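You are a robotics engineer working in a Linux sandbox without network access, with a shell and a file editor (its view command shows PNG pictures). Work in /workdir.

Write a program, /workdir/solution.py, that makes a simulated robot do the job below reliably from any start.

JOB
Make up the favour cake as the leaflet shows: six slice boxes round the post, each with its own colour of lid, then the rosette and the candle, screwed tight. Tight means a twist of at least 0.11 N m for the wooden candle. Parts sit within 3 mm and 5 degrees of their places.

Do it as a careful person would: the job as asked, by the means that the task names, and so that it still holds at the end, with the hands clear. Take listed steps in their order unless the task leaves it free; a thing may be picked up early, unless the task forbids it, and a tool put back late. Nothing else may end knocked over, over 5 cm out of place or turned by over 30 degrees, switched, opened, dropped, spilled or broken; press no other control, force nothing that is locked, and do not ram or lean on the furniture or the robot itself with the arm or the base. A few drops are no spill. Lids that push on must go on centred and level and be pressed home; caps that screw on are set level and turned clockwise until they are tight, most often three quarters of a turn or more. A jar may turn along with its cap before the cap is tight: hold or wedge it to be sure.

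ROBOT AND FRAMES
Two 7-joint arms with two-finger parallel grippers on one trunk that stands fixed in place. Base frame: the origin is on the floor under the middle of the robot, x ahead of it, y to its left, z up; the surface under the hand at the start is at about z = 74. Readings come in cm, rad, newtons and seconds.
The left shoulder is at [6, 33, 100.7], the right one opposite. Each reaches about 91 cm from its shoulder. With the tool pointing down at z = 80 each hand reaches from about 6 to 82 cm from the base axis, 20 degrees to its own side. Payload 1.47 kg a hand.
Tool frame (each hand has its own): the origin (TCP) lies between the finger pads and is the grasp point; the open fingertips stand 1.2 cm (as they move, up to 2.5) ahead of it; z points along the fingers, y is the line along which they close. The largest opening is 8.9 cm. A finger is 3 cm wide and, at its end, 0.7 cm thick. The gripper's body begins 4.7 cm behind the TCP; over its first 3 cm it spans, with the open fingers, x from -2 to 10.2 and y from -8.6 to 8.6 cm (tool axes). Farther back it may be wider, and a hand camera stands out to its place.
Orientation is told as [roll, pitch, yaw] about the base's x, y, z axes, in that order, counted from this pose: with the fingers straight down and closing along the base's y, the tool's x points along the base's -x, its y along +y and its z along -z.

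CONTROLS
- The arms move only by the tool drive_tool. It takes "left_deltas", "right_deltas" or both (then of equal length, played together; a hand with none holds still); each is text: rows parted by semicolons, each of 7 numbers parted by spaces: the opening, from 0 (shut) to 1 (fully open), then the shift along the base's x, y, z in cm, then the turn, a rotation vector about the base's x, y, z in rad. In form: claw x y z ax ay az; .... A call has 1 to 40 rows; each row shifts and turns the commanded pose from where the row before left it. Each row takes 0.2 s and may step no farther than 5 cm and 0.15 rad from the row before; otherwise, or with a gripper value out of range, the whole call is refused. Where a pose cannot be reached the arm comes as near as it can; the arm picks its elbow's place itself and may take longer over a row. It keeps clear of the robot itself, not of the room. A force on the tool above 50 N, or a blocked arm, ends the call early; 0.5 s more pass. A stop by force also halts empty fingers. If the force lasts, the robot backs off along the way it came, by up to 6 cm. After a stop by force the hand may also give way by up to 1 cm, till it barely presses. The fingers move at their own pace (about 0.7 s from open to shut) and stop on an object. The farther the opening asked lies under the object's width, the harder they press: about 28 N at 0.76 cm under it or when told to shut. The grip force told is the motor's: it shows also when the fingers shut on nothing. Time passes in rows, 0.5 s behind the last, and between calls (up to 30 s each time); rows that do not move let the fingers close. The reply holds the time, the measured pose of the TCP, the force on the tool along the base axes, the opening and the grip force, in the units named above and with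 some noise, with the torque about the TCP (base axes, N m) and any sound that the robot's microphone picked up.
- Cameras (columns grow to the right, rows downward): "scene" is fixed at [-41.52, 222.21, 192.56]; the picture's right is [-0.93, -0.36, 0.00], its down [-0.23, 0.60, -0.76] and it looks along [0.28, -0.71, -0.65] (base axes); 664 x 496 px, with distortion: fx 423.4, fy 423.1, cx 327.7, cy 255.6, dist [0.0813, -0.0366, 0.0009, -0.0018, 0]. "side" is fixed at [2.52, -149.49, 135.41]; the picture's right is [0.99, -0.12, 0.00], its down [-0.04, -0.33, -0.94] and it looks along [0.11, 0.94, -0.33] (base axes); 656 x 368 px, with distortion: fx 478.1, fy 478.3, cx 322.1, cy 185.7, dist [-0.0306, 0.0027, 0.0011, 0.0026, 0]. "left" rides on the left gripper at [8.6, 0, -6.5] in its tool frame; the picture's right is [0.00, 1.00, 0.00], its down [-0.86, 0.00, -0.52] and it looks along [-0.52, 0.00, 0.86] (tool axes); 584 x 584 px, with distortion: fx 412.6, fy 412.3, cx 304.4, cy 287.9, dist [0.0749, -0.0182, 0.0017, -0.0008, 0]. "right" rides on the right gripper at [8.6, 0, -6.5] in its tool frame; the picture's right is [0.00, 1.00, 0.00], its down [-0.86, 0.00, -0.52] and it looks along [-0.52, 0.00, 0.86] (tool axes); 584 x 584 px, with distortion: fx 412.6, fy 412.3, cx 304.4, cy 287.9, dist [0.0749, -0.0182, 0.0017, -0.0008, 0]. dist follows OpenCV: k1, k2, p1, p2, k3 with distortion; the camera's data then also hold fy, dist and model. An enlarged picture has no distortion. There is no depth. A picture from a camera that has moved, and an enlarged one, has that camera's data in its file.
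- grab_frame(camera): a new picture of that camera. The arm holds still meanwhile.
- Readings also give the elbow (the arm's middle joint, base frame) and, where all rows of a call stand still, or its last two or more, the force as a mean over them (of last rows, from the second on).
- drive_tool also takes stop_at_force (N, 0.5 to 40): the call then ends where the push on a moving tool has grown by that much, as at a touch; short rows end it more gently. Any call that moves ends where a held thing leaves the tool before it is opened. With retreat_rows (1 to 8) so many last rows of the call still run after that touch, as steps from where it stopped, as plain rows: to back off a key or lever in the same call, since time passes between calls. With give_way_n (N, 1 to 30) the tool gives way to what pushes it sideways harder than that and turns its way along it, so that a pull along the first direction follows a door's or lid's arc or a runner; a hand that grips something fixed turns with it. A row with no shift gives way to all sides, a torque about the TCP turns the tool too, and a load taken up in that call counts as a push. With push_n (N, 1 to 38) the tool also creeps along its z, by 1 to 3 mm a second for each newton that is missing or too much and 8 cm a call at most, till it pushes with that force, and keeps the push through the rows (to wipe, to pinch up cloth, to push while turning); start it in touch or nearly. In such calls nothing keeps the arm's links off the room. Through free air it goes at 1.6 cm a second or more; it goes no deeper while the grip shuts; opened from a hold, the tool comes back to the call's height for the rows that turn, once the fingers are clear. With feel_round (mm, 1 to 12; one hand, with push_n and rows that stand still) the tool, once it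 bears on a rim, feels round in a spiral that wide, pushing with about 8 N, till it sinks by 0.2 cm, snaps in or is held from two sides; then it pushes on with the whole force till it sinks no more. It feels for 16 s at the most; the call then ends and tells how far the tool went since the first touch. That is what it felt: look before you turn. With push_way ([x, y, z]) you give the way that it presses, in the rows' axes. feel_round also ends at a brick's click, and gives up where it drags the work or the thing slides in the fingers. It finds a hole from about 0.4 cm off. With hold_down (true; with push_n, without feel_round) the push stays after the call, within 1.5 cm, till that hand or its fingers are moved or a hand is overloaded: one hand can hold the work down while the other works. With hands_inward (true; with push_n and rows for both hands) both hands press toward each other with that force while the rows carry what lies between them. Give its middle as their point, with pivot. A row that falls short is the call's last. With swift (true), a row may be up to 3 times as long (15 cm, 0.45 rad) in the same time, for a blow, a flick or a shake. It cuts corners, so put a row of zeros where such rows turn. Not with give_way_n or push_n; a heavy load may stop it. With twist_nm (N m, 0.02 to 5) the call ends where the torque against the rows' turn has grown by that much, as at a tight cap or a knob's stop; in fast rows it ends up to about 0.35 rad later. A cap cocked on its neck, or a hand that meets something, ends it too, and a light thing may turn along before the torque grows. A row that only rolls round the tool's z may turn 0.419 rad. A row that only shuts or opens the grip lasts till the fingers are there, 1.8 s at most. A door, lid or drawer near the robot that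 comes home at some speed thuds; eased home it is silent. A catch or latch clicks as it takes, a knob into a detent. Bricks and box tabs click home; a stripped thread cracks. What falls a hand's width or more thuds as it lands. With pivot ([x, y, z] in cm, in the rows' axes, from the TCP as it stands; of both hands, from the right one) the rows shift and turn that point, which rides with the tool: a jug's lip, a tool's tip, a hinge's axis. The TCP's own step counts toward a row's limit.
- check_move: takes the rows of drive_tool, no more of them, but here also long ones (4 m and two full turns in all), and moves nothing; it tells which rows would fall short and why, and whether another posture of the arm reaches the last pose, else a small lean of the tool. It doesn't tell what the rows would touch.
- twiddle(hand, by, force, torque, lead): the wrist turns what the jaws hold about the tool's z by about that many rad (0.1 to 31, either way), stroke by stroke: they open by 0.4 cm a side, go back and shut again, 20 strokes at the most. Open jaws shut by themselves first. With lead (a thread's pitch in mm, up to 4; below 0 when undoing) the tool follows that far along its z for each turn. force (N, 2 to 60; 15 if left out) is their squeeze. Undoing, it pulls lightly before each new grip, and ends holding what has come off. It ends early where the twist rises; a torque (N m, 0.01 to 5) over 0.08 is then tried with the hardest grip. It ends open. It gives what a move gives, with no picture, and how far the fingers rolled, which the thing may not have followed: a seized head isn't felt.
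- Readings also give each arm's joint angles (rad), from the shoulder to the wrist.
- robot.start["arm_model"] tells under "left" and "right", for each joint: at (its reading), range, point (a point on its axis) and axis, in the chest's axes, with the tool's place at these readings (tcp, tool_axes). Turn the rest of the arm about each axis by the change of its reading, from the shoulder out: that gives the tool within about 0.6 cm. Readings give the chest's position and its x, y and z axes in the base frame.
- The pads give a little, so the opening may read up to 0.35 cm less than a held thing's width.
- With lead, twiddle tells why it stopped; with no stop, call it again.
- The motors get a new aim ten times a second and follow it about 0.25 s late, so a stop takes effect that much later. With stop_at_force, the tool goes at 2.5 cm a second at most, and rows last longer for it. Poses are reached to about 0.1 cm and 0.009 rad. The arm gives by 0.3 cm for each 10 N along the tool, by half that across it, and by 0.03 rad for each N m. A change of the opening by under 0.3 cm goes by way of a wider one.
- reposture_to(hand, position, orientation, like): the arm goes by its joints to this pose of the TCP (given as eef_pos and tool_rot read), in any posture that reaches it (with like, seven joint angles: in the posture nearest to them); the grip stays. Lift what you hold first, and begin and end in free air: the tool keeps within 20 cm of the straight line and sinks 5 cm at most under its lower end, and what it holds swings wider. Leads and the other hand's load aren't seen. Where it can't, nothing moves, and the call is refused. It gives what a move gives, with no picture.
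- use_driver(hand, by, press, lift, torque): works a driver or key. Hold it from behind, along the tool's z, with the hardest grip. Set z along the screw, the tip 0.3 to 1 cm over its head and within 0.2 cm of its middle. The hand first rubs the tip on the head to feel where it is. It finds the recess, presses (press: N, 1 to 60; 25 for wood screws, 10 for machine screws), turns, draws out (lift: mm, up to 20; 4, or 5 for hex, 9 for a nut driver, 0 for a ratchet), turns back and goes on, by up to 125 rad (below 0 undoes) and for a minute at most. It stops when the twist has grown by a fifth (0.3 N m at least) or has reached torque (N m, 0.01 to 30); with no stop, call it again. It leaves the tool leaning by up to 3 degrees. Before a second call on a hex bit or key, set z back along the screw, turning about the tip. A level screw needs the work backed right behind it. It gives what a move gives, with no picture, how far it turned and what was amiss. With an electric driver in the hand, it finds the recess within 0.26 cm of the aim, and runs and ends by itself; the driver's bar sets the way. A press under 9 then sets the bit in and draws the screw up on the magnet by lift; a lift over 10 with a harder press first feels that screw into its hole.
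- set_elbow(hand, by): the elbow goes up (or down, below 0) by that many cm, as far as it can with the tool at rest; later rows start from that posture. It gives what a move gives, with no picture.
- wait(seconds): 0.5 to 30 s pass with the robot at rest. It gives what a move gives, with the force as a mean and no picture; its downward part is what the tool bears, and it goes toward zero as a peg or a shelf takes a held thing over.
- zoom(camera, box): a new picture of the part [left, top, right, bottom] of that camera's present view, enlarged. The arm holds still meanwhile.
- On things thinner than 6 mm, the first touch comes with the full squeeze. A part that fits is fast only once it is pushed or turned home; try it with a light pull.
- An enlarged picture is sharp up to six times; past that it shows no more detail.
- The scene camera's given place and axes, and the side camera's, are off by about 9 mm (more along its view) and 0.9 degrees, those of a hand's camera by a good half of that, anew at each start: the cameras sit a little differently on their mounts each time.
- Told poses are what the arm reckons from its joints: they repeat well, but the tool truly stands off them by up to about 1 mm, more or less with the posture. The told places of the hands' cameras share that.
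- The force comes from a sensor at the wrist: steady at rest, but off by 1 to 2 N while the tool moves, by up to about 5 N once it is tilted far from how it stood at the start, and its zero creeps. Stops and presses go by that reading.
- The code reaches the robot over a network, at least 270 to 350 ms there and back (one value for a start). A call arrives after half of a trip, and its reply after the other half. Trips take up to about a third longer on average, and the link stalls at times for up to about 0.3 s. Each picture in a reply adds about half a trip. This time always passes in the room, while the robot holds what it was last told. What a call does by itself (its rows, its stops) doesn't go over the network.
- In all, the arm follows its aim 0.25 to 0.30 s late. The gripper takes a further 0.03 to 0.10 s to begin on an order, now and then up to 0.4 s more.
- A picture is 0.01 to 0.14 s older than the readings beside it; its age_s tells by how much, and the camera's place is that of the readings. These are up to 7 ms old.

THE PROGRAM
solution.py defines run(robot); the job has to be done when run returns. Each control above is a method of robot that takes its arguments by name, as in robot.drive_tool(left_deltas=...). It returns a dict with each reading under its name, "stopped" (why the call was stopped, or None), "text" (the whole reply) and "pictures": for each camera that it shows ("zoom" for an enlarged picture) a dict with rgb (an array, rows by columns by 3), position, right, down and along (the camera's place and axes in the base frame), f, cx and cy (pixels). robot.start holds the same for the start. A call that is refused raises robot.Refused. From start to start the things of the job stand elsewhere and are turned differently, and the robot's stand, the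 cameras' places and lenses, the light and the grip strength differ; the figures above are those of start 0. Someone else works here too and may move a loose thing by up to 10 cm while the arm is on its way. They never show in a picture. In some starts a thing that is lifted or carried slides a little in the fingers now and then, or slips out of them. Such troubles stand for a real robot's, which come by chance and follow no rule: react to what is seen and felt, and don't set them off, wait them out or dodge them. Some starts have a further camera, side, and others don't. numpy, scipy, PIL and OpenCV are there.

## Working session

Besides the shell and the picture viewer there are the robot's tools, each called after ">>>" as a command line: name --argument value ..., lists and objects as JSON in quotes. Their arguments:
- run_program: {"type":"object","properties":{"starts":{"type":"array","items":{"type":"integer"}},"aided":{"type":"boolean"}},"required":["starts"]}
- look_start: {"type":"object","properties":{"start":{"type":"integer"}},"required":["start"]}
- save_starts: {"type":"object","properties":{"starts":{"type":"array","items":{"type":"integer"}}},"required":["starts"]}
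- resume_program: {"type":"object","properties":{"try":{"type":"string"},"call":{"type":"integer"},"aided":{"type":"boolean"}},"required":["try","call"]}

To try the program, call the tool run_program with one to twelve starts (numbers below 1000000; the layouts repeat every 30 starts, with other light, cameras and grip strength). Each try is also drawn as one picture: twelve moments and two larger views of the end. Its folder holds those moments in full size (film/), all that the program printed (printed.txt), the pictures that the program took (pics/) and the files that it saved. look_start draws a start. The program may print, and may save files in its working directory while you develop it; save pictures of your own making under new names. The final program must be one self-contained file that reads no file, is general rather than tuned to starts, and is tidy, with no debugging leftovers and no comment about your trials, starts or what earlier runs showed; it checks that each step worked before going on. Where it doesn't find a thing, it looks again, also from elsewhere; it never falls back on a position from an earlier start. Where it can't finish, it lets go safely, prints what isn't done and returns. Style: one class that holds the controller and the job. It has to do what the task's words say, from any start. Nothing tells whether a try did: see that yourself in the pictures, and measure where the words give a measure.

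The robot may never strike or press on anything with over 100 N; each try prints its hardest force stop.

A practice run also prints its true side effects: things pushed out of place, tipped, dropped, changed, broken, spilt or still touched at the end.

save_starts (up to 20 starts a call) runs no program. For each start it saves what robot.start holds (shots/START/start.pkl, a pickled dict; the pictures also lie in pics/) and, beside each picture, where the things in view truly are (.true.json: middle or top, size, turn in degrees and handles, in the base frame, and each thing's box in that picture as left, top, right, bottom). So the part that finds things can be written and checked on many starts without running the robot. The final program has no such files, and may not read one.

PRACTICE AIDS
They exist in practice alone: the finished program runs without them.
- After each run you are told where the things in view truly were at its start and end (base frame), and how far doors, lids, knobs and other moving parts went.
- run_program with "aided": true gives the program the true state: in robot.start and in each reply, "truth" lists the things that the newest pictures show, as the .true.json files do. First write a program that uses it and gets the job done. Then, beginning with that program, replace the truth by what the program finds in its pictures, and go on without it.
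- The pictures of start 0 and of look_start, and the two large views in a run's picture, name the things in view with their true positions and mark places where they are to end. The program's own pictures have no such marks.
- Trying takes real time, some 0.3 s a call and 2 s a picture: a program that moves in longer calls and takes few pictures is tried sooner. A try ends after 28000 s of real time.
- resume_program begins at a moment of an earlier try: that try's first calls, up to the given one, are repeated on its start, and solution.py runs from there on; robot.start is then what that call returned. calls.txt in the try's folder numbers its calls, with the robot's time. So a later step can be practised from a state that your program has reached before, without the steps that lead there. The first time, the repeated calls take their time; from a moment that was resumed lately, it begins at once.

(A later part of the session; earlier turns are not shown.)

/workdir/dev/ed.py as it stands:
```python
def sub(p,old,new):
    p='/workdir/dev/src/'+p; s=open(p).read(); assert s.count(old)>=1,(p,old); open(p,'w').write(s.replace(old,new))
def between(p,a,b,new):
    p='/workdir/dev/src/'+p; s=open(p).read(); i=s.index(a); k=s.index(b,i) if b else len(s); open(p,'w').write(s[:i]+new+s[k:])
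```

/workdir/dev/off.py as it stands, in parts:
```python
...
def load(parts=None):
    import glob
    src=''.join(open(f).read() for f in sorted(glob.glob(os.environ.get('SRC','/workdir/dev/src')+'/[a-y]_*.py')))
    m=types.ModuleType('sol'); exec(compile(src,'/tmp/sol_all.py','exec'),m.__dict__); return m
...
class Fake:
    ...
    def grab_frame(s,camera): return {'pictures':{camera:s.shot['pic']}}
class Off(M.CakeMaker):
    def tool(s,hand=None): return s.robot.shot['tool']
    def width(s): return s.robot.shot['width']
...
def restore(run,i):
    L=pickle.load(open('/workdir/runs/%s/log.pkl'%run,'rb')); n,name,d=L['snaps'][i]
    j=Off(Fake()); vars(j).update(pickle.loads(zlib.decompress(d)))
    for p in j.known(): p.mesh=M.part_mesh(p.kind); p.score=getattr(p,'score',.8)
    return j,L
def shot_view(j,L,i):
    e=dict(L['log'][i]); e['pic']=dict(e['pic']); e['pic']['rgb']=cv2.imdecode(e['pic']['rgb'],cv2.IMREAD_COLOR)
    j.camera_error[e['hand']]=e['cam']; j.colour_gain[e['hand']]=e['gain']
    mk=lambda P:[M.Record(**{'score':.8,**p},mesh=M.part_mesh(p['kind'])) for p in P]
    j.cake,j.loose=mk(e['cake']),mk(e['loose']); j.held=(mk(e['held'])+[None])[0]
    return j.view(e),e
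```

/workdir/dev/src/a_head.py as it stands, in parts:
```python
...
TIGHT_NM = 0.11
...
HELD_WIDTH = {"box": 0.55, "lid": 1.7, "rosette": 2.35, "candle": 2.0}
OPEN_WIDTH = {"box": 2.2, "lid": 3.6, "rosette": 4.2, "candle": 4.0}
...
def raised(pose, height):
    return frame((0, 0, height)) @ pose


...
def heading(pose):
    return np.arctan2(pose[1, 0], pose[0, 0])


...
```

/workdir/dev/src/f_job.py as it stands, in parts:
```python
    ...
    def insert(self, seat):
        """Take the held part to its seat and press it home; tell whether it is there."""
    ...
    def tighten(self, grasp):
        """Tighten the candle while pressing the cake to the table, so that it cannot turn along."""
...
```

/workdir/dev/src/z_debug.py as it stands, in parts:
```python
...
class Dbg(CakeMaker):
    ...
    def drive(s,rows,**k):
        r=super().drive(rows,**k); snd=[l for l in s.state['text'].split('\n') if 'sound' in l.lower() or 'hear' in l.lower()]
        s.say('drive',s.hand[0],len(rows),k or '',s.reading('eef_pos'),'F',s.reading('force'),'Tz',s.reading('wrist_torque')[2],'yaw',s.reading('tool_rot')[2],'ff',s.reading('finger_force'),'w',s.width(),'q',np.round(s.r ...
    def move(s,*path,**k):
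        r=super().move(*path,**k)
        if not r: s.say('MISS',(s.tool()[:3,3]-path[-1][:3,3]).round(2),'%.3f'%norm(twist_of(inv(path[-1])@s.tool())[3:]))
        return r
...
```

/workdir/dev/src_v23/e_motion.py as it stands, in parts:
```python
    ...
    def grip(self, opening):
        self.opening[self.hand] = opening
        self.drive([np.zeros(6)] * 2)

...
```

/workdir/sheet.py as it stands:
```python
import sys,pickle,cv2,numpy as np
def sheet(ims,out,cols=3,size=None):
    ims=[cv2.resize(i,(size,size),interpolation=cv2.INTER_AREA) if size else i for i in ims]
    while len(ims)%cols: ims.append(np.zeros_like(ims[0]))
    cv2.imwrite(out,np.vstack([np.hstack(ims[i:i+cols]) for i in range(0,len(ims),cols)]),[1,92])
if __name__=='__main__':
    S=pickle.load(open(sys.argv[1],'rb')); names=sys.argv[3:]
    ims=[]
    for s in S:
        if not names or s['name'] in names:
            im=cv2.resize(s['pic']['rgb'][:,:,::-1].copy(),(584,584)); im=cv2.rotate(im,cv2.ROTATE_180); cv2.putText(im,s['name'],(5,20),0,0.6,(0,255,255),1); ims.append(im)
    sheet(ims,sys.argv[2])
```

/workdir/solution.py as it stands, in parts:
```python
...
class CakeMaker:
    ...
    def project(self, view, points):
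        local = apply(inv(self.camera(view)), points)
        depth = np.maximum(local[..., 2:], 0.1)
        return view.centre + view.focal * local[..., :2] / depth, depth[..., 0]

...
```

>>> resume_program --try "024_start27" --call 133

```text
start 27: the program ran to its end; ended at 438 s after 49 calls; force stops 0; side effects: none; picture: runs/025_start27/film.png
truly, at the start (base frame, cm): cake board middle [60.7, -6.3, 78.0], turned -92.0 degrees; pink slice box middle [64.3, -36.8, 76.2], turned -99.0 degrees; pink slice lid middle [68.5, 11.6, 75.6], turned -1.0 degrees; cream slice box middle [54.1, -55.1, 76.2], turned 167.0 degrees; cream slice lid middle [77.3, 24.9, 75.6], turned 167.0 degrees; brown slice box middle [49.0, 33.0, 76.2], turned 1.0 degrees; brown slice lid middle [72.0, 38.7, 75.6], turned 56.0 degrees; pink slice box middle [62.7, -24.9, 76.2], turned -141.0 degrees; pink slice lid middle [77.9, -54.7, 75.6], turned 66.0 degrees; cream slice box middle [76.9, -40.6, 76.2], turned 10.0 degrees; cream slice lid middle [41.2, -39.7, 75.6], turned 0.0 degrees; brown slice box middle [59.3, 37.0, 76.2], turned -6.0 degrees; brown slice lid middle [50.9, 17.1, 75.6], turned -176.0 degrees; gold rosette middle [76.8, 7.9, 74.7], turned -98.0 degrees; wooden candle middle [71.0, -24.9, 77.3], turned -89.0 degrees
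truly, at the end (base frame, cm): cake board middle [60.7, -6.3, 78.0], turned -91.0 degrees; pink slice box middle [60.9, -1.5, 77.0], turned 89.0 degrees; pink slice lid middle [68.5, 11.6, 75.6], turned -1.0 degrees; cream slice box middle [64.7, -8.7, 77.0], turned -31.0 degrees; cream slice lid middle [77.3, 24.9, 75.6], turned 167.0 degrees; brown slice box middle [65.0, -4.0, 77.0], turned 28.0 degrees; brown slice lid middle [72.0, 38.7, 75.6], turned 56.0 degrees; pink slice box middle [60.6, -11.0, 77.0], turned -91.0 degrees; pink slice lid middle [77.9, -54.7, 75.6], turned 66.0 degrees; cream slice box middle [56.7, -3.8, 77.0], turned 149.0 degrees; cream slice lid middle [41.2, -39.7, 75.6], turned 0.0 degrees; brown slice box middle [56.5, -8.5, 77.0], turned -151.0 degrees; brown slice lid middle [50.9, 17.1, 75.6], turned -176.0 degrees; gold rosette middle [76.8, 7.9, 74.7], turned -98.0 degrees; wooden candle middle [71.0, -24.9, 77.3], turned -89.0 degrees; leaflet middle [92.9, -6.5, 87.3], turned -90.0 degrees
436.9 END cpu 67 [0, 0, 0, 0, 2, 1, 1, 0, 0, 0, 0, 0, 0, 0] [1, 1, 1, 1, 1, 1, 0, 0, 0, 0, 0, 0, 0, 0] False
```

```bash
cd /workdir && grep -v '^   \| drive ' runs/025_start27/log.txt | cut -c1-170 | head -50; grep -n -i 'tighten\|twist' dev/candle_exp.py | cut -c1-260; for r in 005_start0 006_start0 008_start0 009_start0; do echo == $r; tail -25 runs/$r/printed.txt | cut -c1-200; done
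```

```text
 284.6 c134 GET_TO_KNOW_THE_TABLE missing [] n=11 cpu 0.0
 284.6 c134 SNAP 0 the cream box of slice 5
 284.6 c134 PLAN_STOPOVER None cpu 0.1
 292.4 c137 look #0 overview right
 306.4 c139 look #1 overview right
 329.1 c141 look #2 overview right
 329.1 c141 SEARCH -> None missing [('box', 'cream')] cpu 56.1
 329.1 c141 SNAP 1 the cream box of slice 5
 356.7 c143 look #3 overview right
 356.7 c143 found in #3 lid cream [ 41.3 -39.7  74. ] tilt 0 sup 0.73 suits 0.90 seen 1.00 
 361.3 c145 look #4 overview right
 361.3 c145 found in #4 lid pink [ 77.9 -54.8  74. ] tilt 0 sup 0.93 suits 0.96 seen 0.68 
 366.4 c147 look #5 overview right
 366.4 c147 found in #5 box cream [ 77.1 -40.7  74. ] tilt 0 sup 0.70 suits 0.79 seen 1.00 
 366.4 c147 found in #5 candle None [ 71.1 -25.   74. ] tilt 0 sup 0.50 suits 0.82 seen 1.00 
 366.4 c147 SEARCH_ALL -> None missing [] cpu 5.8
 370.8 c149 look #6 pick right
 379.7 c154 look #7 pick right
 379.7 c154 PICK cream box right lean 0 cost 4.1 -> True cpu 0.5
 386.6 c156 look #8 line_up right
 389.5 c158 look #9 line_up right
 392.9 c159 MISS [ 0.01 -0.04  0.21] 0.002
 392.9 c160 look #10 insert right
 392.9 c160 INSERT -> True missing [] cpu 1.1
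 397.4 c163 look #11 views_of right
 397.4 c163 SETTLE the cream box of slice 5 True off [0.021 0.    0.001]  cpu 0.5
 397.4 c163 SNAP 2 the brown box of slice 6
 407.4 c166 look #12 pick left
 407.4 c166 found in #12 lid brown [72.  38.7 74. ] tilt 0 sup 0.89 suits 0.92 seen 0.88 
 407.4 c166 found in #12 lid cream [77.2 24.9 74. ] tilt 0 sup 0.94 suits 0.89 seen 0.82 
 416.9 c171 look #13 pick left
 416.9 c171 PICK brown box left lean 0 cost 3.1 -> True cpu 1.1
 423.5 c173 look #14 line_up left
 426.6 c175 look #15 line_up left
 428.9 c177 look #16 line_up left
 432.4 c178 MISS [ 0.02 -0.04  0.22] 0.009
 432.4 c179 look #17 insert left
 432.4 c179 INSERT -> True missing [] cpu 1.4
 436.9 c182 look #18 views_of left
 436.9 c182 SETTLE the brown box of slice 6 True off [0.011 0.    0.003]  cpu 0.4
 436.9 c182 SNAP 3 the cream lid of slice 2
169:            st=s.roll(h,-5.0,.41 if i<6 else .2,twist_nm=.06); s.truth(); s.show(p,board)
== 005_start0
 left [44.93, 15.03, 100.04] [0.0, 0.0, 0.002] F [-0.1, 0.0, -0.2] T [-0.02, -0.01, 0.0] w 8.88 0.2 None cmd [ 45.  15. 100.]
 right [41.71, -7.85, 115.09] [0.026, -0.745, 1.499] F [-0.4, -0.3, 0.0] T [0.04, -0.05, -0.05] w 8.88 0.0 None cmd [ 42.    -7.14 115.08]
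 left [44.96, 14.96, 100.06] [0.002, 0.0, 1.571] F [0.0, 0.3, 0.0] T [-0.03, 0.01, 0.01] w 8.88 0.1 None cmd [ 45.  15. 100.]
grip left [44.96, 14.96, 100.06] [0.002, 0.0, 1.571] F [-0.1, 0.2, 0.1] T [-0.02, 0.0, 0.01] w 2.67 0.1 None cmd [ 45.  15. 100.]
grip left [44.96, 14.97, 100.06] [0.002, 0.0, 1.571] F [0.0, 0.1, 0.1] T [-0.01, 0.01, 0.01] w 0.0 22.8 None cmd [ 45.  15. 100.]
 left [34.95, 45.04, 105.0] [-0.002, 0.0, 1.573] F [-0.1, 0.0, 0.0] T [0.01, -0.02, 0.0] w 8.88 0.1 None cmd [ 35.  45. 105.]
 right [41.25, -30.64, 99.88] [-0.021, 0.019, -0.052] F [0.0, 0.1, 0.6] T [-0.01, -0.02, 0.01] w 8.88 0.0 None cmd [ 41.5 -30.  100. ]
 right [44.19, -37.51, 85.95] [-0.025, 0.017, -1.96] F [-0.2, 0.1, 0.3] T [-0.02, -0.04, -0.01] w 2.28 0.1 None cmd [ 44.46 -36.92  86.  ]
 right [44.21, -37.48, 78.23] [-0.025, 0.019, -1.96] F [0.4, 0.3, 0.3] T [-0.05, 0.06, 0.0] w 2.28 0.0 None cmd [ 44.46 -36.92  78.3 ]
grip right [44.21, -37.47, 78.25] [-0.023, 0.017, -1.96] F [0.0, 0.4, 0.4] T [-0.05, 0.01, -0.01] w 0.56 26.7 None cmd [ 44.46 -36.92  78.3 ]
   TRUE pink slice box [41.4, -35.7, 76.3] -22.0 2 [74.0, 78.6]
 right [44.24, -37.48, 86.95] [-0.019, 0.019, -1.958] F [0.1, 0.3, 0.0] T [-0.05, 0.0, 0.0] w 0.56 27.2 None cmd [ 44.46 -36.92  87.  ]
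   TRUE pink slice box [41.5, -35.7, 85.0] -22.0 2 [82.7, 87.3]
 right [51.93, -18.17, 86.9] [-0.021, 0.019, -2.236] F [0.0, 0.3, -0.2] T [-0.05, 0.0, -0.01] w 0.56 27.0 None cmd [ 52.16 -17.62  87.  ]
   TRUE pink slice box [49.7, -15.7, 84.9] -38.0 2 [82.6, 87.2]
 right [51.94, -18.18, 80.91] [-0.021, 0.019, -2.236] F [0.0, 0.2, 0.3] T [-0.03, -0.02, 0.0] w 0.56 26.4 None cmd [ 52.16 -17.62  81.  ]
   TRUE pink slice box [49.7, -15.7, 78.9] -38.0 2 [76.6, 81.2]
 right [51.93, -18.11, 79.73] [-0.021, 0.021, -2.234] F [0.0, 0.8, 0.1] T [-0.05, 0.02, 0.03] w 0.56 26.5 stopped in row 7 (right hand): the force on the tool changed by as much as was asked; the comm
   TRUE cake board [45.7, -13.1, 78.0] -36.0 0 [74.0, 82.1]
   TRUE pink slice box [49.7, -15.7, 77.7] -38.0 2 [75.4, 80.1]
grip right [51.93, -18.12, 79.73] [-0.021, 0.023, -2.232] F [-0.1, 0.3, 0.1] T [-0.04, -0.02, -0.01] w 2.2 0.1 None cmd [ 51.93 -18.11  79.73]
 right [52.18, -17.7, 88.04] [-0.004, 0.0, -2.185] F [-0.1, 0.2, 0.1] T [-0.03, -0.02, 0.0] w 2.2 0.0 None cmd [ 52.16 -17.62  88.  ]
   TRUE cake board [45.7, -13.1, 78.0] -36.0 0 [74.0, 82.1]
   TRUE pink slice box [49.6, -15.9, 77.0] -36.0 0 [74.8, 79.2]
== 006_start0
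left_force: [1.4, -0.2, -0.7]
left_mean force: [1.41, -0.14, -0.57]
left_wrist_torque: [0.07, 0.15, 0.03]
left_grip_width: 4.24
left_finger_force: 0.0
left_joint angles: [-0.611, -1.189, -0.117, 2.873, 0.255, 1.033, -0.763]
left_elbow: [-14.99, 18.98, 116.5]
right_eef_pos: [46.09, -12.51, 85.59]
right_tool_rot: [-0.005, -0.032, 1.452]
right_force: [-0.8, 0.7, -0.1]
right_mean force: [-0.69, 0.8, -0.1]
right_wrist_torque: [-0.1, -0.12, -0.02]
right_grip_width: 3.04
right_finger_force: 0.1
right_joint angles: [2.412, -0.227, -1.932, 2.29, -0.274, 0.766, 2.356]
right_elbow: [15.5, -34.89, 128.81]
chest position: [-0.0, -0.02, 100.71]
chest axes: [[1.0, 0.0, 0.0], [0.0, 1.0, 0.0], [0.0, 0.0, 1.0]]
fingers rolled: 1.222
strokes: 3
stopped: the twist at the wrist rose to the torque asked for
      TRUE wooden candle [46.1, -12.6, 84.4] -99.0 0 [81.1, 87.7]
      TRUE cake board [46.1, -12.6, 78.0] -46.0 0 [74.0, 82.1]
 637.1 right grip [46.09, -12.51, 85.59] F [-0.7, 0.9, -0.2] T [-0.13, -0.1, -0.02] w 4.16 0.1 q7 2.356  []
 639.2 right move err [-0.04  0.05 -0.01] 0.000 [46.05, -12.46, 93.58] F [-0.7, 1.0, -0.3] T [-0.14, -0.1, -0.02] w 4.16 0.1 q7 1.983  []
== 008_start0
.
.
.
.
.
.
.
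.
.
.
.
.

Traceback (most recent call last):
  File "solution.py", line 1321, in run
    pickle.dump(dict(log=j.log,heights=j.heights,free=j.free,pale=j.pale),open('log.pkl','wb')); print('.\n'*60); j.say('END cpu %.0f'%(time.process_time()-j.cpu),[st.tries for st in j.steps],[int(st.
                                                                                                                  ~~~~~^^^^^^^^^^^^^^^^^^^^^^^^^^^^^^^^^^^^^^^^^^^^^^^^^^^^^^^^^^^^^^^^^^^^^^^^^^^^^^^^^
  File "solution.py", line 1263, in say
    def say(s,*a): print('%6.1f c%-3d'%(s.state['time_s'],s.robot.n),*a)
                                        ~~~~~~~^^^^^^^^^^
KeyError: 'time_s'
== 009_start0
666.8 END cpu 54 [1, 1, 1, 1, 1, 1, 1, 1, 1, 1, 1, 1, 1, 1] [1, 1, 1, 1, 1, 1, 1, 1, 1, 1, 1, 1, 1, 1] False
```

```bash
cd /workdir && for d in runs/024_*; do echo $d; grep "twist_nm\|{'push_n': 10}" $d/log.txt | sed 's/ff .*STOP/STOP/; s/ff .*//' | cut -c8-190; done; grep -c . runs/016_start4/log.txt; grep -h -A12 "RUN_DOWN\|TWIDDLE.*rose" runs/016_start4/log.txt | cut -c1-200 | tail -14
```

```text
runs/024_start21
c362 drive r 4 {'push_n': 10} [62.37, -4.77, 85.98] F [-3.5, -4.2, 9.5] Tz 0.0 yaw 3.077 
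c363 drive r 40 {'push_n': 10, 'twist_nm': 0.15} [62.39, -4.74, 85.88] F [-0.7, -0.4, 1.2] Tz -0.12 yaw 2.595 STOP stopped in row 18 (right hand): the torque grew by the amount asked;
runs/024_start22
c336 drive r 4 {'push_n': 10} [62.8, -4.8, 85.61] F [-3.9, -2.8, 10.9] Tz 0.02 yaw -3.131 
c337 drive r 40 {'push_n': 10, 'twist_nm': 0.15} [62.84, -4.73, 85.6] F [-0.5, -0.4, 0.9] Tz -0.1 yaw 2.67 STOP stopped in row 17 (right hand): the torque grew by the amount asked; th
runs/024_start23
c381 drive r 4 {'push_n': 10} [60.5, -10.22, 85.27] F [-4.7, -2.0, 11.2] Tz 0.0 yaw -3.084 
c382 drive r 40 {'push_n': 10, 'twist_nm': 0.15} [60.58, -10.26, 85.24] F [0.4, 0.7, 0.8] Tz -0.12 yaw 2.697 STOP stopped in row 18 (right hand): the torque grew by the amount asked; 
runs/024_start24
c337 drive r 4 {'push_n': 10} [44.7, -1.85, 85.41] F [-3.6, -3.1, 10.4] Tz -0.01 yaw -3.098 
c338 drive r 40 {'push_n': 10, 'twist_nm': 0.15} [44.79, -1.86, 85.13] F [-0.1, 0.1, 1.5] Tz -0.09 yaw 2.224 STOP stopped in row 34 (right hand): the torque grew by the amount asked; 
runs/024_start25
c337 drive l 4 {'push_n': 10} [62.53, 3.87, 85.57] F [-6.1, 2.8, 11.1] Tz 0.02 yaw 1.546 
c338 drive l 40 {'push_n': 10, 'twist_nm': 0.15} [62.55, 3.88, 85.56] F [-1.0, -0.5, -0.3] Tz 0.02 yaw 1.273 STOP stopped in row 11 (left hand): the torque grew by the amount asked; t
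runs/024_start26
c336 drive r 4 {'push_n': 10} [49.27, 4.52, 85.37] F [-3.9, -2.4, 11.0] Tz 0.05 yaw -3.049 
c337 drive r 40 {'push_n': 10, 'twist_nm': 0.15} [49.36, 4.43, 85.29] F [-0.6, 0.6, 1.7] Tz -0.03 yaw 2.512 STOP stopped in row 25 (right hand): the torque grew by the amount asked; t
runs/024_start27
runs/024_start28
c366 drive r 4 {'push_n': 10} [57.62, 4.39, 85.42] F [-3.9, -3.6, 9.9] Tz -0.01 yaw -2.611 
c367 drive r 40 {'push_n': 10, 'twist_nm': 0.15} [57.67, 4.39, 85.37] F [-0.6, -0.3, 0.6] Tz -0.08 yaw -3.065 STOP stopped in row 17 (right hand): the torque grew by the amount asked;
runs/024_start29
c325 drive r 4 {'push_n': 10} [60.61, -5.64, 85.56] F [-4.5, -1.9, 10.8] Tz 0.03 yaw 3.121 
c326 drive r 40 {'push_n': 10, 'twist_nm': 0.15} [60.71, -5.58, 85.51] F [0.5, 0.5, -0.1] Tz -0.07 yaw 2.557 STOP stopped in row 20 (right hand): the torque grew by the amount asked; 
runs/024_start30
c334 drive r 4 {'push_n': 10} [45.76, -13.18, 85.29] F [-5.4, -3.0, 11.1] Tz 0.01 yaw 3.063 
c335 drive r 40 {'push_n': 10, 'twist_nm': 0.15} [45.81, -13.14, 85.28] F [-0.7, -0.9, 0.6] Tz -0.09 yaw 2.519 STOP stopped in row 19 (right hand): the torque grew by the amount asked
runs/024_start31
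c347 drive l 4 {'push_n': 10} [47.19, 3.18, 85.45] F [-4.5, 3.7, 11.4] Tz 0.01 yaw 1.864 
c348 drive l 40 {'push_n': 10, 'twist_nm': 0.15} [47.12, 3.15, 85.44] F [-0.2, 0.0, 0.0] Tz -0.08 yaw 1.238 STOP stopped in row 23 (left hand): the torque grew by the amount asked; th
runs/024_start32
c366 drive r 4 {'push_n': 10} [63.21, -6.34, 85.67] F [-4.5, -2.7, 10.6] Tz 0.01 yaw -3.13 
c367 drive r 40 {'push_n': 10, 'twist_nm': 0.15} [63.3, -6.4, 85.58] F [0.2, -0.2, 0.4] Tz -0.1 yaw 2.575 STOP stopped in row 21 (right hand): the torque grew by the amount asked; the
623
```

```bash
cd /workdir && cat > dev/exp_tight.py <<'E'
import numpy as np
def run(robot):
    s=robot.start; h=max(('left','right'),key=lambda h:s[h+'_finger_force']); print(h,s[h+'_eef_pos'],s[h+'_tool_rot'],s[h+'_wrist_torque'])
    def d(rows,claw=0,**k): return robot.drive_tool(**{h+'_deltas':'; '.join('%f 0 0 0 0 0 %f'%(claw,r) for r in rows)},**k)
    def T(n=4):
        R=[robot.wait(seconds=0.5) for _ in range(n)]; return 'Tz %s Fz %.1f yaw %.3f w %.2f'%([r[h+'_wrist_torque'][2] for r in R],R[-1][h+'_force'][2],R[-1][h+'_tool_rot'][2],R[-1][h+'_grip_width'])
    print('held',T()); d([0,0],.45); print('open',T(8)); print([l for l in robot.wait(seconds=1)['text'].split('\n') if l.startswith(h)])
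    d([0,0]); print('shut',T())
    r=d([0]*4,push_n=10,hold_down=True); print('push',T())
    for i in range(22):
        r=d([-0.02 if i>7 else -0.01,0,0],push_n=10,hold_down=True); print(i,T(),r['stopped'],[l for l in r['text'].split('\n') if 'sound' in l])
E
cp dev/exp_tight.py solution.py
```

```text
(no output)
```

>>> resume_program --try "024_start25" --call 338

```text
start 25: the program ran to its end; ended at 998 s after 134 calls; force stops 0; side effects: cake candle is still touched; picture: runs/026_start25/film.png
truly, at the start (base frame, cm): cake board middle [62.4, 3.9, 78.0], turned -93.0 degrees; pink slice box middle [60.0, -26.0, 76.2], turned 163.0 degrees; pink slice lid middle [60.6, 22.5, 75.6], turned -168.0 degrees; cream slice box middle [53.9, -45.9, 76.2], turned -65.0 degrees; cream slice lid middle [37.3, 39.7, 75.6], turned -1.0 degrees; brown slice box middle [55.3, 36.0, 76.2], turned -116.0 degrees; brown slice lid middle [73.0, 20.8, 75.6], turned 46.0 degrees; pink slice box middle [43.6, -8.5, 76.2], turned 72.0 degrees; pink slice lid middle [75.2, -42.1, 75.6], turned 150.0 degrees; cream slice box middle [77.2, -12.0, 76.2], turned -6.0 degrees; cream slice lid middle [38.2, -21.1, 75.6], turned -76.0 degrees; brown slice box middle [70.5, 47.2, 76.2], turned -62.0 degrees; brown slice lid middle [40.2, 9.1, 75.6], turned 61.0 degrees; gold rosette middle [78.2, 4.6, 74.7], turned 150.0 degrees; wooden candle middle [74.7, -28.7, 77.3], turned 160.0 degrees
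truly, at the end (base frame, cm): cake board middle [62.9, 3.8, 78.0], turned -97.0 degrees; pink slice box middle [63.5, 8.5, 77.0], turned 83.0 degrees; pink slice lid middle [62.2, -0.8, 79.8], turned -97.0 degrees; cream slice box middle [66.7, 0.9, 77.0], turned -37.0 degrees; cream slice lid middle [59.2, 6.7, 79.8], turned 143.0 degrees; brown slice box middle [67.2, 5.6, 77.0], turned 23.0 degrees; brown slice lid middle [58.5, 2.0, 79.8], turned -157.0 degrees; pink slice box middle [62.2, -0.8, 77.0], turned -97.0 degrees; pink slice lid middle [63.5, 8.5, 79.8], turned 83.0 degrees; cream slice box middle [59.1, 6.7, 77.0], turned 143.0 degrees; cream slice lid middle [66.6, 0.9, 79.8], turned -37.0 degrees; brown slice box middle [58.5, 2.0, 77.0], turned -157.0 degrees; brown slice lid middle [67.2, 5.6, 79.8], turned 23.0 degrees; gold rosette middle [62.9, 3.8, 80.4], turned 143.0 degrees; wooden candle middle [62.9, 3.8, 84.4], turned 141.0 degrees; leaflet middle [92.9, 3.5, 87.3], turned -90.0 degrees
left [62.55, 3.87, 85.55] [-0.004, 0.0, 1.273] [0.07, -0.04, 0.02]
held Tz [0.02, 0.02, 0.02, 0.02] Fz -0.5 yaw 1.273 w 1.96
open Tz [0.02, 0.02, 0.02, 0.01, 0.02, 0.02, 0.01, 0.02] Fz -0.6 yaw 1.273 w 3.95
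['left_eef_pos: [62.55, 3.87, 85.55]', 'left_tool_rot: [-0.004, 0.0, 1.273]', 'left_force: [-0.4, -0.2, -0.8]', 'left_mean force: [-0.47, -0.22, -0.75]', 'left_wrist_torque: [0.02, -0.06, 0.02]', 'left_grip_width: 3.95', 'left_finger_force: 0.0', 'left_joint angles: [0.211, 0.702, 0.365, 1.412, -0.265, 1.072, -1.244]', 'left_elbow: [27.8, 26.39, 119.9]']
shut Tz [0.03, 0.03, 0.03, 0.03] Fz -0.5 yaw 1.273 w 1.96
push Tz [0.03, 0.03, 0.04, 0.04] Fz 8.9 yaw 1.275 w 1.96
0 Tz [0.07, 0.07, 0.06, 0.05] Fz 9.0 yaw 1.265 w 1.96 None []
1 Tz [0.08, 0.05, 0.06, 0.05] Fz 10.4 yaw 1.257 w 1.96 None []
2 Tz [0.05, 0.05, 0.06, 0.02] Fz 9.9 yaw 1.248 w 1.96 None []
3 Tz [0.07, 0.06, 0.05, 0.05] Fz 9.5 yaw 1.236 w 1.96 None []
4 Tz [0.06, 0.07, 0.04, 0.05] Fz 9.8 yaw 1.228 w 1.96 None []
5 Tz [0.04, 0.06, 0.04, 0.03] Fz 10.7 yaw 1.213 w 1.96 None []
6 Tz [0.06, 0.04, 0.04, 0.05] Fz 9.6 yaw 1.206 w 1.96 None []
7 Tz [0.06, 0.05, 0.03, 0.03] Fz 9.1 yaw 1.196 w 1.96 None []
8 Tz [0.06, 0.05, 0.05, 0.05] Fz 11.2 yaw 1.178 w 1.96 None []
9 Tz [0.05, 0.04, 0.05, 0.04] Fz 10.6 yaw 1.154 w 1.96 None []
10 Tz [0.05, 0.07, 0.05, 0.04] Fz 11.0 yaw 1.136 w 1.96 None []
11 Tz [0.06, 0.06, 0.05, 0.05] Fz 10.6 yaw 1.119 w 1.96 None []
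12 Tz [0.08, 0.05, 0.04, 0.05] Fz 10.5 yaw 1.096 w 1.96 None []
13 Tz [0.06, 0.05, 0.05, 0.03] Fz 10.8 yaw 1.078 w 1.96 None []
14 Tz [0.06, 0.07, 0.05, 0.05] Fz 9.5 yaw 1.055 w 1.99 None []
15 Tz [0.06, 0.06, 0.05, 0.06] Fz 10.6 yaw 1.039 w 1.99 None []
16 Tz [0.08, 0.07, 0.06, 0.07] Fz 10.5 yaw 1.016 w 1.99 None []
17 Tz [0.07, 0.07, 0.06, 0.07] Fz 10.4 yaw 0.997 w 1.99 None []
18 Tz [0.08, 0.05, 0.08, 0.05] Fz 11.0 yaw 0.976 w 1.99 None []
19 Tz [0.08, 0.07, 0.07, 0.08] Fz 10.5 yaw 0.958 w 1.99 None []
20 Tz [0.09, 0.07, 0.06, 0.05] Fz 10.5 yaw 0.932 w 1.99 None []
21 Tz [0.08, 0.06, 0.06, 0.05] Fz 11.1 yaw 0.915 w 1.99 None []
```

```bash
cd /workdir && grep -A9 "TAKE_CANDLE" runs/024_start25/log.txt | cut -c1-250; cat > dev/exp_tight.py <<'E'
import numpy as np
def run(robot):
    s=robot.start; h=max(('left','right'),key=lambda h:s[h+'_finger_force']); print(h,s[h+'_eef_pos'],s[h+'_tool_rot'],s[h+'_wrist_torque'])
    def d(rows,claw=0,**k): return robot.drive_tool(**{h+'_deltas':'; '.join('%f 0 0 0 0 0 %f'%(claw,r) for r in rows)},**k)
    def tr():
        t=robot.grab_frame(camera=h)['truth']; t=t['things'] if isinstance(t,dict) else t
        return [(x['name'].split()[-1],x['yaw']) for x in t if x['name'].split()[-1] in('candle','board','rosette')],t
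    def rep(tag,r): print(tag,'T',r[h+'_wrist_torque'],'F',r[h+'_force'],'yaw',r[h+'_tool_rot'][2],(r['stopped'] or '')[:330],[l for l in r['text'].split('\n') if 'sound' in l],tr()[0])
    print([x for x in tr()[1] if 'candle' in x['name']])
    y0=s[h+'_tool_rot'][2]
    for tw in (0.15,0.15,0.15,0.17,0.2):
        r=d([0,0],.45); y=r[h+'_tool_rot'][2]; d([((y0+.3-y+np.pi)%(2*np.pi)-np.pi)/10]*10,.45); d([0,0])
        rep('push',d([0]*4,push_n=10,hold_down=True))
        rep('tw %.2f'%tw,d([-0.03]*40,push_n=10,twist_nm=tw,hold_down=True))
E
cp dev/exp_tight.py solution.py
```

```text
 647.1 c329 TAKE_CANDLE -> True missing [] cpu 0.3
 695.7 c330 TWIDDLE {'hand': 'left', 'by': 12, 'force': 15, 'torque': 0.07, 'lead': 1.25} [62.34, 3.85, 85.86] [0.0, -0.009, 2.096] None ['chest position: [0.0, 0.0, 100.7]', 'chest axes: [[1.0, 0.0, 0.0], [0.0, 1.0, 0.0], [0.0, 0.0, 1.0]]', 'fingers
 744.5 c331 TWIDDLE {'hand': 'left', 'by': 12, 'force': 15, 'torque': 0.07, 'lead': 1.25} [62.42, 3.99, 85.79] [-0.005, -0.023, 2.654] None ['chest position: [0.0, 0.0, 100.7]', 'chest axes: [[1.0, 0.0, 0.0], [0.0, 1.0, 0.0], [0.0, 0.0, 1.0]]', 'fing
 783.6 c332 TWIDDLE {'hand': 'left', 'by': 12, 'force': 15, 'torque': 0.07, 'lead': 1.25} [62.45, 4.01, 85.56] [0.019, 0.014, 0.082] None ['chest position: [0.0, 0.0, 100.7]', 'chest axes: [[1.0, 0.0, 0.0], [0.0, 1.0, 0.0], [0.0, 0.0, 1.0]]', 'finger
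 805.2 c333 TWIDDLE {'hand': 'left', 'by': 12, 'force': 15, 'torque': 0.07, 'lead': 1.25} [62.41, 4.04, 85.54] [0.002, -0.018, 1.59] 'the twist at the wrist rose to the torque asked for' ['chest axes: [[1.0, 0.0, 0.0], [0.0, 1.0, 0.0], [0.0, 0.0, 1.0
 805.2 c333 RUN_DOWN -> True missing [] cpu 0.2
 806.7 c334 drive l 2  [62.41, 4.04, 85.54] F [-0.5, -0.5, -0.7] Tz 0.03 yaw 1.59 ff 0.0 w 3.95 q [0.3, 0.7, 0.3, -0.9]  
 808.0 c335 drive l 2  [62.53, 3.89, 85.58] F [-0.5, -0.1, -0.7] Tz 0.02 yaw 1.546 ff 0.1 w 3.95 q [0.2, 0.7, 0.3, -1.0]  
 809.7 c336 drive l 2  [62.51, 3.88, 85.57] F [-0.6, -0.5, -0.5] Tz 0.02 yaw 1.546 ff 27.7 w 1.96 q [0.2, 0.7, 0.3, -1.0]  
 811.3 c337 drive l 4 {'push_n': 10} [62.53, 3.87, 85.57] F [-6.1, 2.8, 11.1] Tz 0.02 yaw 1.546 ff 27.9 w 1.96 q [0.2, 0.7, 0.3, -1.0]  
```

>>> resume_program --try "024_start25" --call 338 --aided true

```text
start 25: the program ran to its end; ended at 871 s after 36 calls; force stops 0; side effects: cake candle is still touched; picture: runs/027_start25/film.png
truly, at the start (base frame, cm): cake board middle [62.4, 3.9, 78.0], turned -93.0 degrees; pink slice box middle [60.0, -26.0, 76.2], turned 163.0 degrees; pink slice lid middle [60.6, 22.5, 75.6], turned -168.0 degrees; cream slice box middle [53.9, -45.9, 76.2], turned -65.0 degrees; cream slice lid middle [37.3, 39.7, 75.6], turned -1.0 degrees; brown slice box middle [55.3, 36.0, 76.2], turned -116.0 degrees; brown slice lid middle [73.0, 20.8, 75.6], turned 46.0 degrees; pink slice box middle [43.6, -8.5, 76.2], turned 72.0 degrees; pink slice lid middle [75.2, -42.1, 75.6], turned 150.0 degrees; cream slice box middle [77.2, -12.0, 76.2], turned -6.0 degrees; cream slice lid middle [38.2, -21.1, 75.6], turned -76.0 degrees; brown slice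 box middle [70.5, 47.2, 76.2], turned -62.0 degrees; brown slice lid middle [40.2, 9.1, 75.6], turned 61.0 degrees; gold rosette middle [78.2, 4.6, 74.7], turned 150.0 degrees; wooden candle middle [74.7, -28.7, 77.3], turned 160.0 degrees
truly, at the end (base frame, cm): cake board middle [62.8, 3.9, 78.0], turned -97.0 degrees; pink slice box middle [63.4, 8.7, 77.0], turned 83.0 degrees; pink slice lid middle [62.2, -0.8, 79.8], turned -97.0 degrees; cream slice box middle [66.6, 1.0, 77.0], turned -37.0 degrees; cream slice lid middle [59.0, 6.8, 79.8], turned 143.0 degrees; brown slice lid middle [58.5, 2.1, 79.8], turned -157.0 degrees; pink slice box middle [62.2, -0.8, 77.0], turned -97.0 degrees; pink slice lid middle [63.4, 8.7, 79.8], turned 83.0 degrees; cream slice box middle [59.0, 6.8, 77.0], turned 143.0 degrees; cream slice lid middle [66.6, 1.0, 79.8], turned -37.0 degrees; brown slice lid middle [67.2, 5.7, 79.8], turned 23.0 degrees; gold rosette middle [62.8, 3.9, 80.4], turned 145.0 degrees; wooden candle middle [62.8, 3.9, 84.4], turned 144.0 degrees; leaflet middle [92.9, 3.5, 87.3], turned -90.0 degrees; number ten box middle [55.5, -78.5, 76.5], turned -82.0 degrees; number two box middle [55.5, -88.0, 76.5], turned 6.0 degrees
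left [62.55, 3.87, 85.55] [-0.004, 0.0, 1.273] [0.07, -0.04, 0.02]
[{'name': 'wooden candle', 'centre': [62.6, 4.1, 84.4], 'size': [2.0, 2.0, 6.6], 'yaw': 153.0, 'tilt': 0, 'foot_top_z': [81.1, 87.7]}]
push T [0.08, 0.12, 0.02] F [-5.7, 2.9, 10.7] yaw 1.573  [] [('board', -97.0), ('rosette', 146.0), ('candle', 153.0)]
tw 0.15 T [0.02, -0.06, -0.07] F [-0.6, -0.2, 0.4] yaw 1.508 stopped in row 3 (left hand): the torque grew by the amount asked; the commanded pose is now the measured one [] [('board', -97.0), ('rosette', 146.0), ('candle', 150.0)]
push T [0.13, 0.21, 0.04] F [-5.9, 3.2, 11.3] yaw 1.571  [] [('board', -97.0), ('rosette', 146.0), ('candle', 150.0)]
tw 0.15 T [0.01, -0.01, -0.03] F [-0.1, -0.3, -0.4] yaw 1.513 stopped in row 3 (left hand): the torque grew by the amount asked; the commanded pose is now the measured one [] [('board', -97.0), ('rosette', 146.0), ('candle', 148.0)]
push T [0.14, 0.16, 0.05] F [-5.5, 3.4, 11.4] yaw 1.575  [] [('board', -97.0), ('rosette', 146.0), ('candle', 148.0)]
tw 0.15 T [-0.02, -0.06, -0.08] F [-0.6, 0.1, -0.4] yaw 1.52 stopped in row 3 (left hand): the torque grew by the amount asked; the commanded pose is now the measured one [] [('board', -97.0), ('rosette', 146.0), ('candle', 148.0)]
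push T [0.11, 0.12, 0.06] F [-5.6, 3.3, 11.0] yaw 1.574  [] [('board', -97.0), ('rosette', 146.0), ('candle', 148.0)]
tw 0.17 T [0.03, -0.01, -0.06] F [-0.6, 0.1, -0.3] yaw 1.422 stopped in row 6 (left hand): the torque grew by the amount asked; the commanded pose is now the measured one [] [('board', -97.0), ('rosette', 146.0), ('candle', 145.0)]
push T [0.12, 0.07, 0.02] F [-6.0, 3.2, 10.6] yaw 1.569  [] [('board', -97.0), ('rosette', 146.0), ('candle', 145.0)]
tw 0.20 T [0.0, -0.08, 0.0] F [-0.8, 0.2, 0.0] yaw 1.438 stopped in row 5 (left hand): the torque grew by the amount asked; the commanded pose is now the measured one [] [('board', -97.0), ('rosette', 145.0), ('candle', 144.0)]
```

```bash
cd /workdir && sed -i 's/for tw in (0.15,0.15,0.15,0.17,0.2)/for tw in (0.11,0.13,0.2,0.2,0.25,0.25,0.3,0.3,0.4,0.5)/; s/\[:330\]/[:30]/; s/push_n=10/push_n=15/g' dev/exp_tight.py && cp dev/exp_tight.py solution.py
```

```text
(no output)
```

>>> resume_program --try "024_start25" --call 338 --aided true

```text
start 25: the program ran to its end; ended at 952 s after 71 calls; force stops 0; side effects: cake rosette is still touched; cake candle is still touched; picture: runs/028_start25/film.png
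truly, at the start (base frame, cm): cake board middle [62.4, 3.9, 78.0], turned -93.0 degrees; pink slice box middle [60.0, -26.0, 76.2], turned 163.0 degrees; pink slice lid middle [60.6, 22.5, 75.6], turned -168.0 degrees; cream slice box middle [53.9, -45.9, 76.2], turned -65.0 degrees; cream slice lid middle [37.3, 39.7, 75.6], turned -1.0 degrees; brown slice box middle [55.3, 36.0, 76.2], turned -116.0 degrees; brown slice lid middle [73.0, 20.8, 75.6], turned 46.0 degrees; pink slice box middle [43.6, -8.5, 76.2], turned 72.0 degrees; pink slice lid middle [75.2, -42.1, 75.6], turned 150.0 degrees; cream slice box middle [77.2, -12.0, 76.2], turned -6.0 degrees; cream slice lid middle [38.2, -21.1, 75.6], turned -76.0 degrees; brown slice box middle [70.5, 47.2, 76.2], turned -62.0 degrees; brown slice lid middle [40.2, 9.1, 75.6], turned 61.0 degrees; gold rosette middle [78.2, 4.6, 74.7], turned 150.0 degrees; wooden candle middle [74.7, -28.7, 77.3], turned 160.0 degrees
truly, at the end (base frame, cm): cake board middle [64.1, 3.1, 78.0], turned -100.0 degrees; pink slice box middle [65.0, 7.8, 77.0], turned 80.0 degrees; pink slice lid middle [63.2, -1.5, 79.8], turned -100.0 degrees; cream slice box middle [67.8, 0.0, 77.0], turned -40.0 degrees; cream slice lid middle [60.6, 6.2, 79.8], turned 140.0 degrees; brown slice lid middle [59.7, 1.5, 79.8], turned -160.0 degrees; pink slice box middle [63.3, -1.5, 77.0], turned -100.0 degrees; pink slice lid middle [65.0, 7.8, 79.8], turned 80.0 degrees; cream slice box middle [60.5, 6.2, 77.0], turned 140.0 degrees; cream slice lid middle [67.7, 0.0, 79.8], turned -40.0 degrees; brown slice lid middle [68.6, 4.7, 79.8], turned 20.0 degrees; gold rosette middle [64.2, 3.1, 80.4], turned 138.0 degrees; wooden candle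 middle [64.1, 3.1, 84.4], turned 124.0 degrees; leaflet middle [92.9, 3.5, 87.3], turned -90.0 degrees; number ten box middle [55.5, -78.5, 76.5], turned -82.0 degrees; number two box middle [55.5, -88.0, 76.5], turned 6.0 degrees
] yaw 1.552 stopped in row 3 (left hand):  [] [('board', -97.0), ('rosette', 146.0), ('candle', 152.0)]
push T [0.12, 0.21, 0.01] F [-8.0, 4.8, 16.5] yaw 1.571  [] [('board', -97.0), ('rosette', 146.0), ('candle', 152.0)]
tw 0.13 T [0.01, 0.0, -0.05] F [-0.7, 0.1, 0.1] yaw 1.543 stopped in row 3 (left hand):  [] [('board', -97.0), ('rosette', 146.0), ('candle', 151.0)]
push T [0.2, 0.29, 0.03] F [-6.7, 3.8, 15.5] yaw 1.573  [] [('board', -97.0), ('rosette', 146.0), ('candle', 151.0)]
tw 0.20 T [0.12, 0.05, -0.09] F [-0.9, 0.2, -0.1] yaw 1.389 stopped in row 8 (left hand):  [] [('board', -97.0), ('rosette', 146.0), ('candle', 146.0)]
push T [0.16, 0.17, 0.02] F [-6.7, 3.1, 15.2] yaw 1.574  [] [('board', -97.0), ('rosette', 146.0), ('candle', 146.0)]
tw 0.20 T [0.03, 0.05, -0.04] F [-1.3, 0.6, -0.9] yaw 1.377 stopped in row 8 (left hand):  [] [('board', -97.0), ('rosette', 146.0), ('candle', 145.0)]
push T [0.16, 0.19, 0.03] F [-7.2, 3.9, 16.3] yaw 1.573  [] [('board', -97.0), ('rosette', 146.0), ('candle', 145.0)]
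tw 0.25 T [0.12, -0.04, -0.11] F [-1.3, 0.5, 0.6] yaw 0.625 stopped in row 33 (left hand): [] [('board', -97.0), ('rosette', 144.0), ('candle', 139.0)]
push T [0.09, 0.3, 0.01] F [-6.7, 3.6, 14.9] yaw 1.572  [] [('board', -97.0), ('rosette', 144.0), ('candle', 139.0)]
tw 0.25 T [0.06, -0.03, -0.11] F [-1.0, -0.3, 0.0] yaw 1.543 stopped in row 3 (left hand):  [] [('board', -98.0), ('rosette', 143.0), ('candle', 138.0)]
push T [0.11, 0.23, -0.02] F [-7.2, 4.4, 15.6] yaw 1.579  [] [('board', -98.0), ('rosette', 143.0), ('candle', 138.0)]
tw 0.30 T [-0.02, -0.08, -0.14] F [-1.9, 0.5, 1.3] yaw 1.213 stopped in row 13 (left hand): [] [('board', -98.0), ('rosette', 143.0), ('candle', 136.0)]
push T [0.16, 0.19, 0.03] F [-7.2, 3.4, 16.1] yaw 1.576  [] [('board', -98.0), ('rosette', 143.0), ('candle', 136.0)]
tw 0.30 T [0.19, 0.07, 0.12] F [-0.6, 2.7, 13.3] yaw 0.385  [] [('board', -99.0), ('rosette', 141.0), ('candle', 134.0)]
push T [0.08, 0.09, 0.03] F [-5.3, 3.1, 14.8] yaw 1.574  [] [('board', -99.0), ('rosette', 141.0), ('candle', 134.0)]
tw 0.40 T [-0.07, -0.06, -0.07] F [0.2, -0.5, 1.0] yaw 1.515 stopped in row 3 (left hand):  [] [('board', -99.0), ('rosette', 141.0), ('candle', 133.0)]
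push T [0.1, 0.23, 0.04] F [-4.3, 2.1, 14.7] yaw 1.574  [] [('board', -99.0), ('rosette', 140.0), ('candle', 133.0)]
tw 0.50 T [0.04, 0.0, -0.02] F [-0.6, 0.1, 0.1] yaw 1.07 stopped in row 18 (left hand): [] [('board', -100.0), ('rosette', 138.0), ('candle', 124.0)]
```

```bash
cd /workdir && python - <<'E'
import sys; sys.path.insert(0,'dev')
from ed import *
between('f_job.py','    def tighten(self, grasp):','    def screw_candle','''    def tighten(self, grasp):
        """Tighten the candle while pressing the cake to the table, so that it cannot turn along.

        It is tight when, gripped afresh, it resists at once with more than the twist asked for.
        """
        grasp = raised(grasp, self.tool()[2, 3] - grasp[2, 3])
        for stroke, spare in enumerate((0.04, 0.04, 0.04, 0.03, 0.02, 0.02, 0.015)):
            self.grip(OPEN_WIDTH["candle"])
            self.move(grasp, step=0.5)
            self.grip(0)
            if abs(self.width() - HELD_WIDTH["candle"]) > 0.3:
                return False
            self.drive([np.zeros(6)] * 4, push_n=10)
            stop = self.drive([[0, 0, 0, 0, 0, -0.03]] * 40, push_n=10, twist_nm=TIGHT_NM + spare)
            turned = abs(heading(inv(grasp) @ self.tool()))
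            if stroke and stop and "torque" in stop and turned < 0.25:
                return True
        return False

''')
E
python - <<'E'
import pickle,glob
for d in sorted(glob.glob('/workdir/runs/0[12]*/log.pkl')):
    if not d.split('/')[3][:3] in('018','019','020','021','022'): continue
    L=pickle.load(open(d,'rb')); seen={}
    for i,e in enumerate(L['log']):
        for x in e['truth'] or []:
            if x['tilt']>100: seen.setdefault((x['name'],tuple(x['centre']),x['tilt'],x['yaw'],tuple(x['foot_top_z'])),[]).append((i,e['name'],e['n']))
    print(d,[(k,v[:3]) for k,v in seen.items()],[(n,name) for n,name,_ in L['snaps']][-14:] if seen else '')
E
```

```text
/workdir/runs/019_start17/log.pkl [(('brown slice lid', (73.7, 2.5, 75.2), 157, -160.0, (72.1, 78.3)), [(91, 'overview', 318), (92, 'overview', 322), (93, 'overview', 325)]), (('pink slice lid', (60.0, 11.3, 75.2), 157, -101.0, (72.4, 78.1)), [(113, 'overview', 404), (114, 'overview', 407), (115, 'overview', 409)])] [(180, 'the pink box of slice 4'), (196, 'the cream box of slice 5'), (214, 'the cream box of slice 5'), (230, 'the brown box of slice 6'), (249, 'the brown box of slice 6'), (265, 'the cream lid of slice 2'), (282, 'the cream lid of slice 2'), (300, 'the brown lid of slice 3'), (325, 'the brown lid of slice 3'), (345, 'the pink lid of slice 1'), (366, 'the pink lid of slice 1'), (366, 'the pink lid of slice 1'), (385, 'the pink lid of slice 4'), (409, 'the pink lid of slice 4')]
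/workdir/runs/019_start9/log.pkl [] 
/workdir/runs/020_start9/log.pkl [] 
/workdir/runs/021_start8/log.pkl [] 
/workdir/runs/022_start8/log.pkl [] 
```

```bash
cd /workdir && python - <<'E'
import sys; sys.path.insert(0,'dev')
from off import *
j,L=restore('019_start17',0); ims=[]
for i,c in ((91,(73.7,2.5,75.2)),(92,(73.7,2.5,75.2)),(113,(60,11.3,75.2)),(115,(60,11.3,75.2))):
    v,e=shot_view(j,L,i); p=j.project(v,np.array(c))[0].astype(int); im=np.pad(np.clip(v.rgb[:,:,::-1],0,255).astype(np.uint8),((90,90),(90,90),(0,0)))
    ims.append(cv2.resize(im[p[1]:p[1]+180,p[0]:p[0]+180],None,fx=2,fy=2,interpolation=cv2.INTER_CUBIC))
cv2.imwrite('/tmp/a.png',np.hstack(ims))
E
grep -n INJECT runs/019_start17/log.txt | cut -c1-150; ls runs/019_start17; tail -1 runs/019_start17/solution.py | cut -c1-200
```

```text
105: 145.8 c57  INJECT far the cream box of slice 2 [3.9 6.1 3.4]
312: 336.8 c139 INJECT far the pink box of slice 1 [7.  0.1 3.4]
404: 399.9 c172 INJECT over the pink box of slice 4 [-4.9 -0.3  9.8]
489: 469.5 c207 INJECT between the cream box of slice 5 [-2.6 -4.5  2.2]
570: 558.6 c239 INJECT far the brown box of slice 6 [ 3.4 -6.   3.4]
651: 634.9 c273 INJECT over the cream lid of slice 2 [-1.1  4.   7.4]
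745: 717.9 c308 INJECT over the brown lid of slice 3 [-5.8  7.8  6.8]
835: 846.5 c353 INJECT far the pink lid of slice 1 [6.6 0.3 7. ]
935: 977.1 c397 INJECT over the pink lid of slice 4 [-8.5  0.2  7.4]
calls.txt
film
film.png
log.pkl
log.txt
pics
printed.txt
solution.py
DROPS={'box':1,'lid':1,'rosette':2,'candle':2}
```

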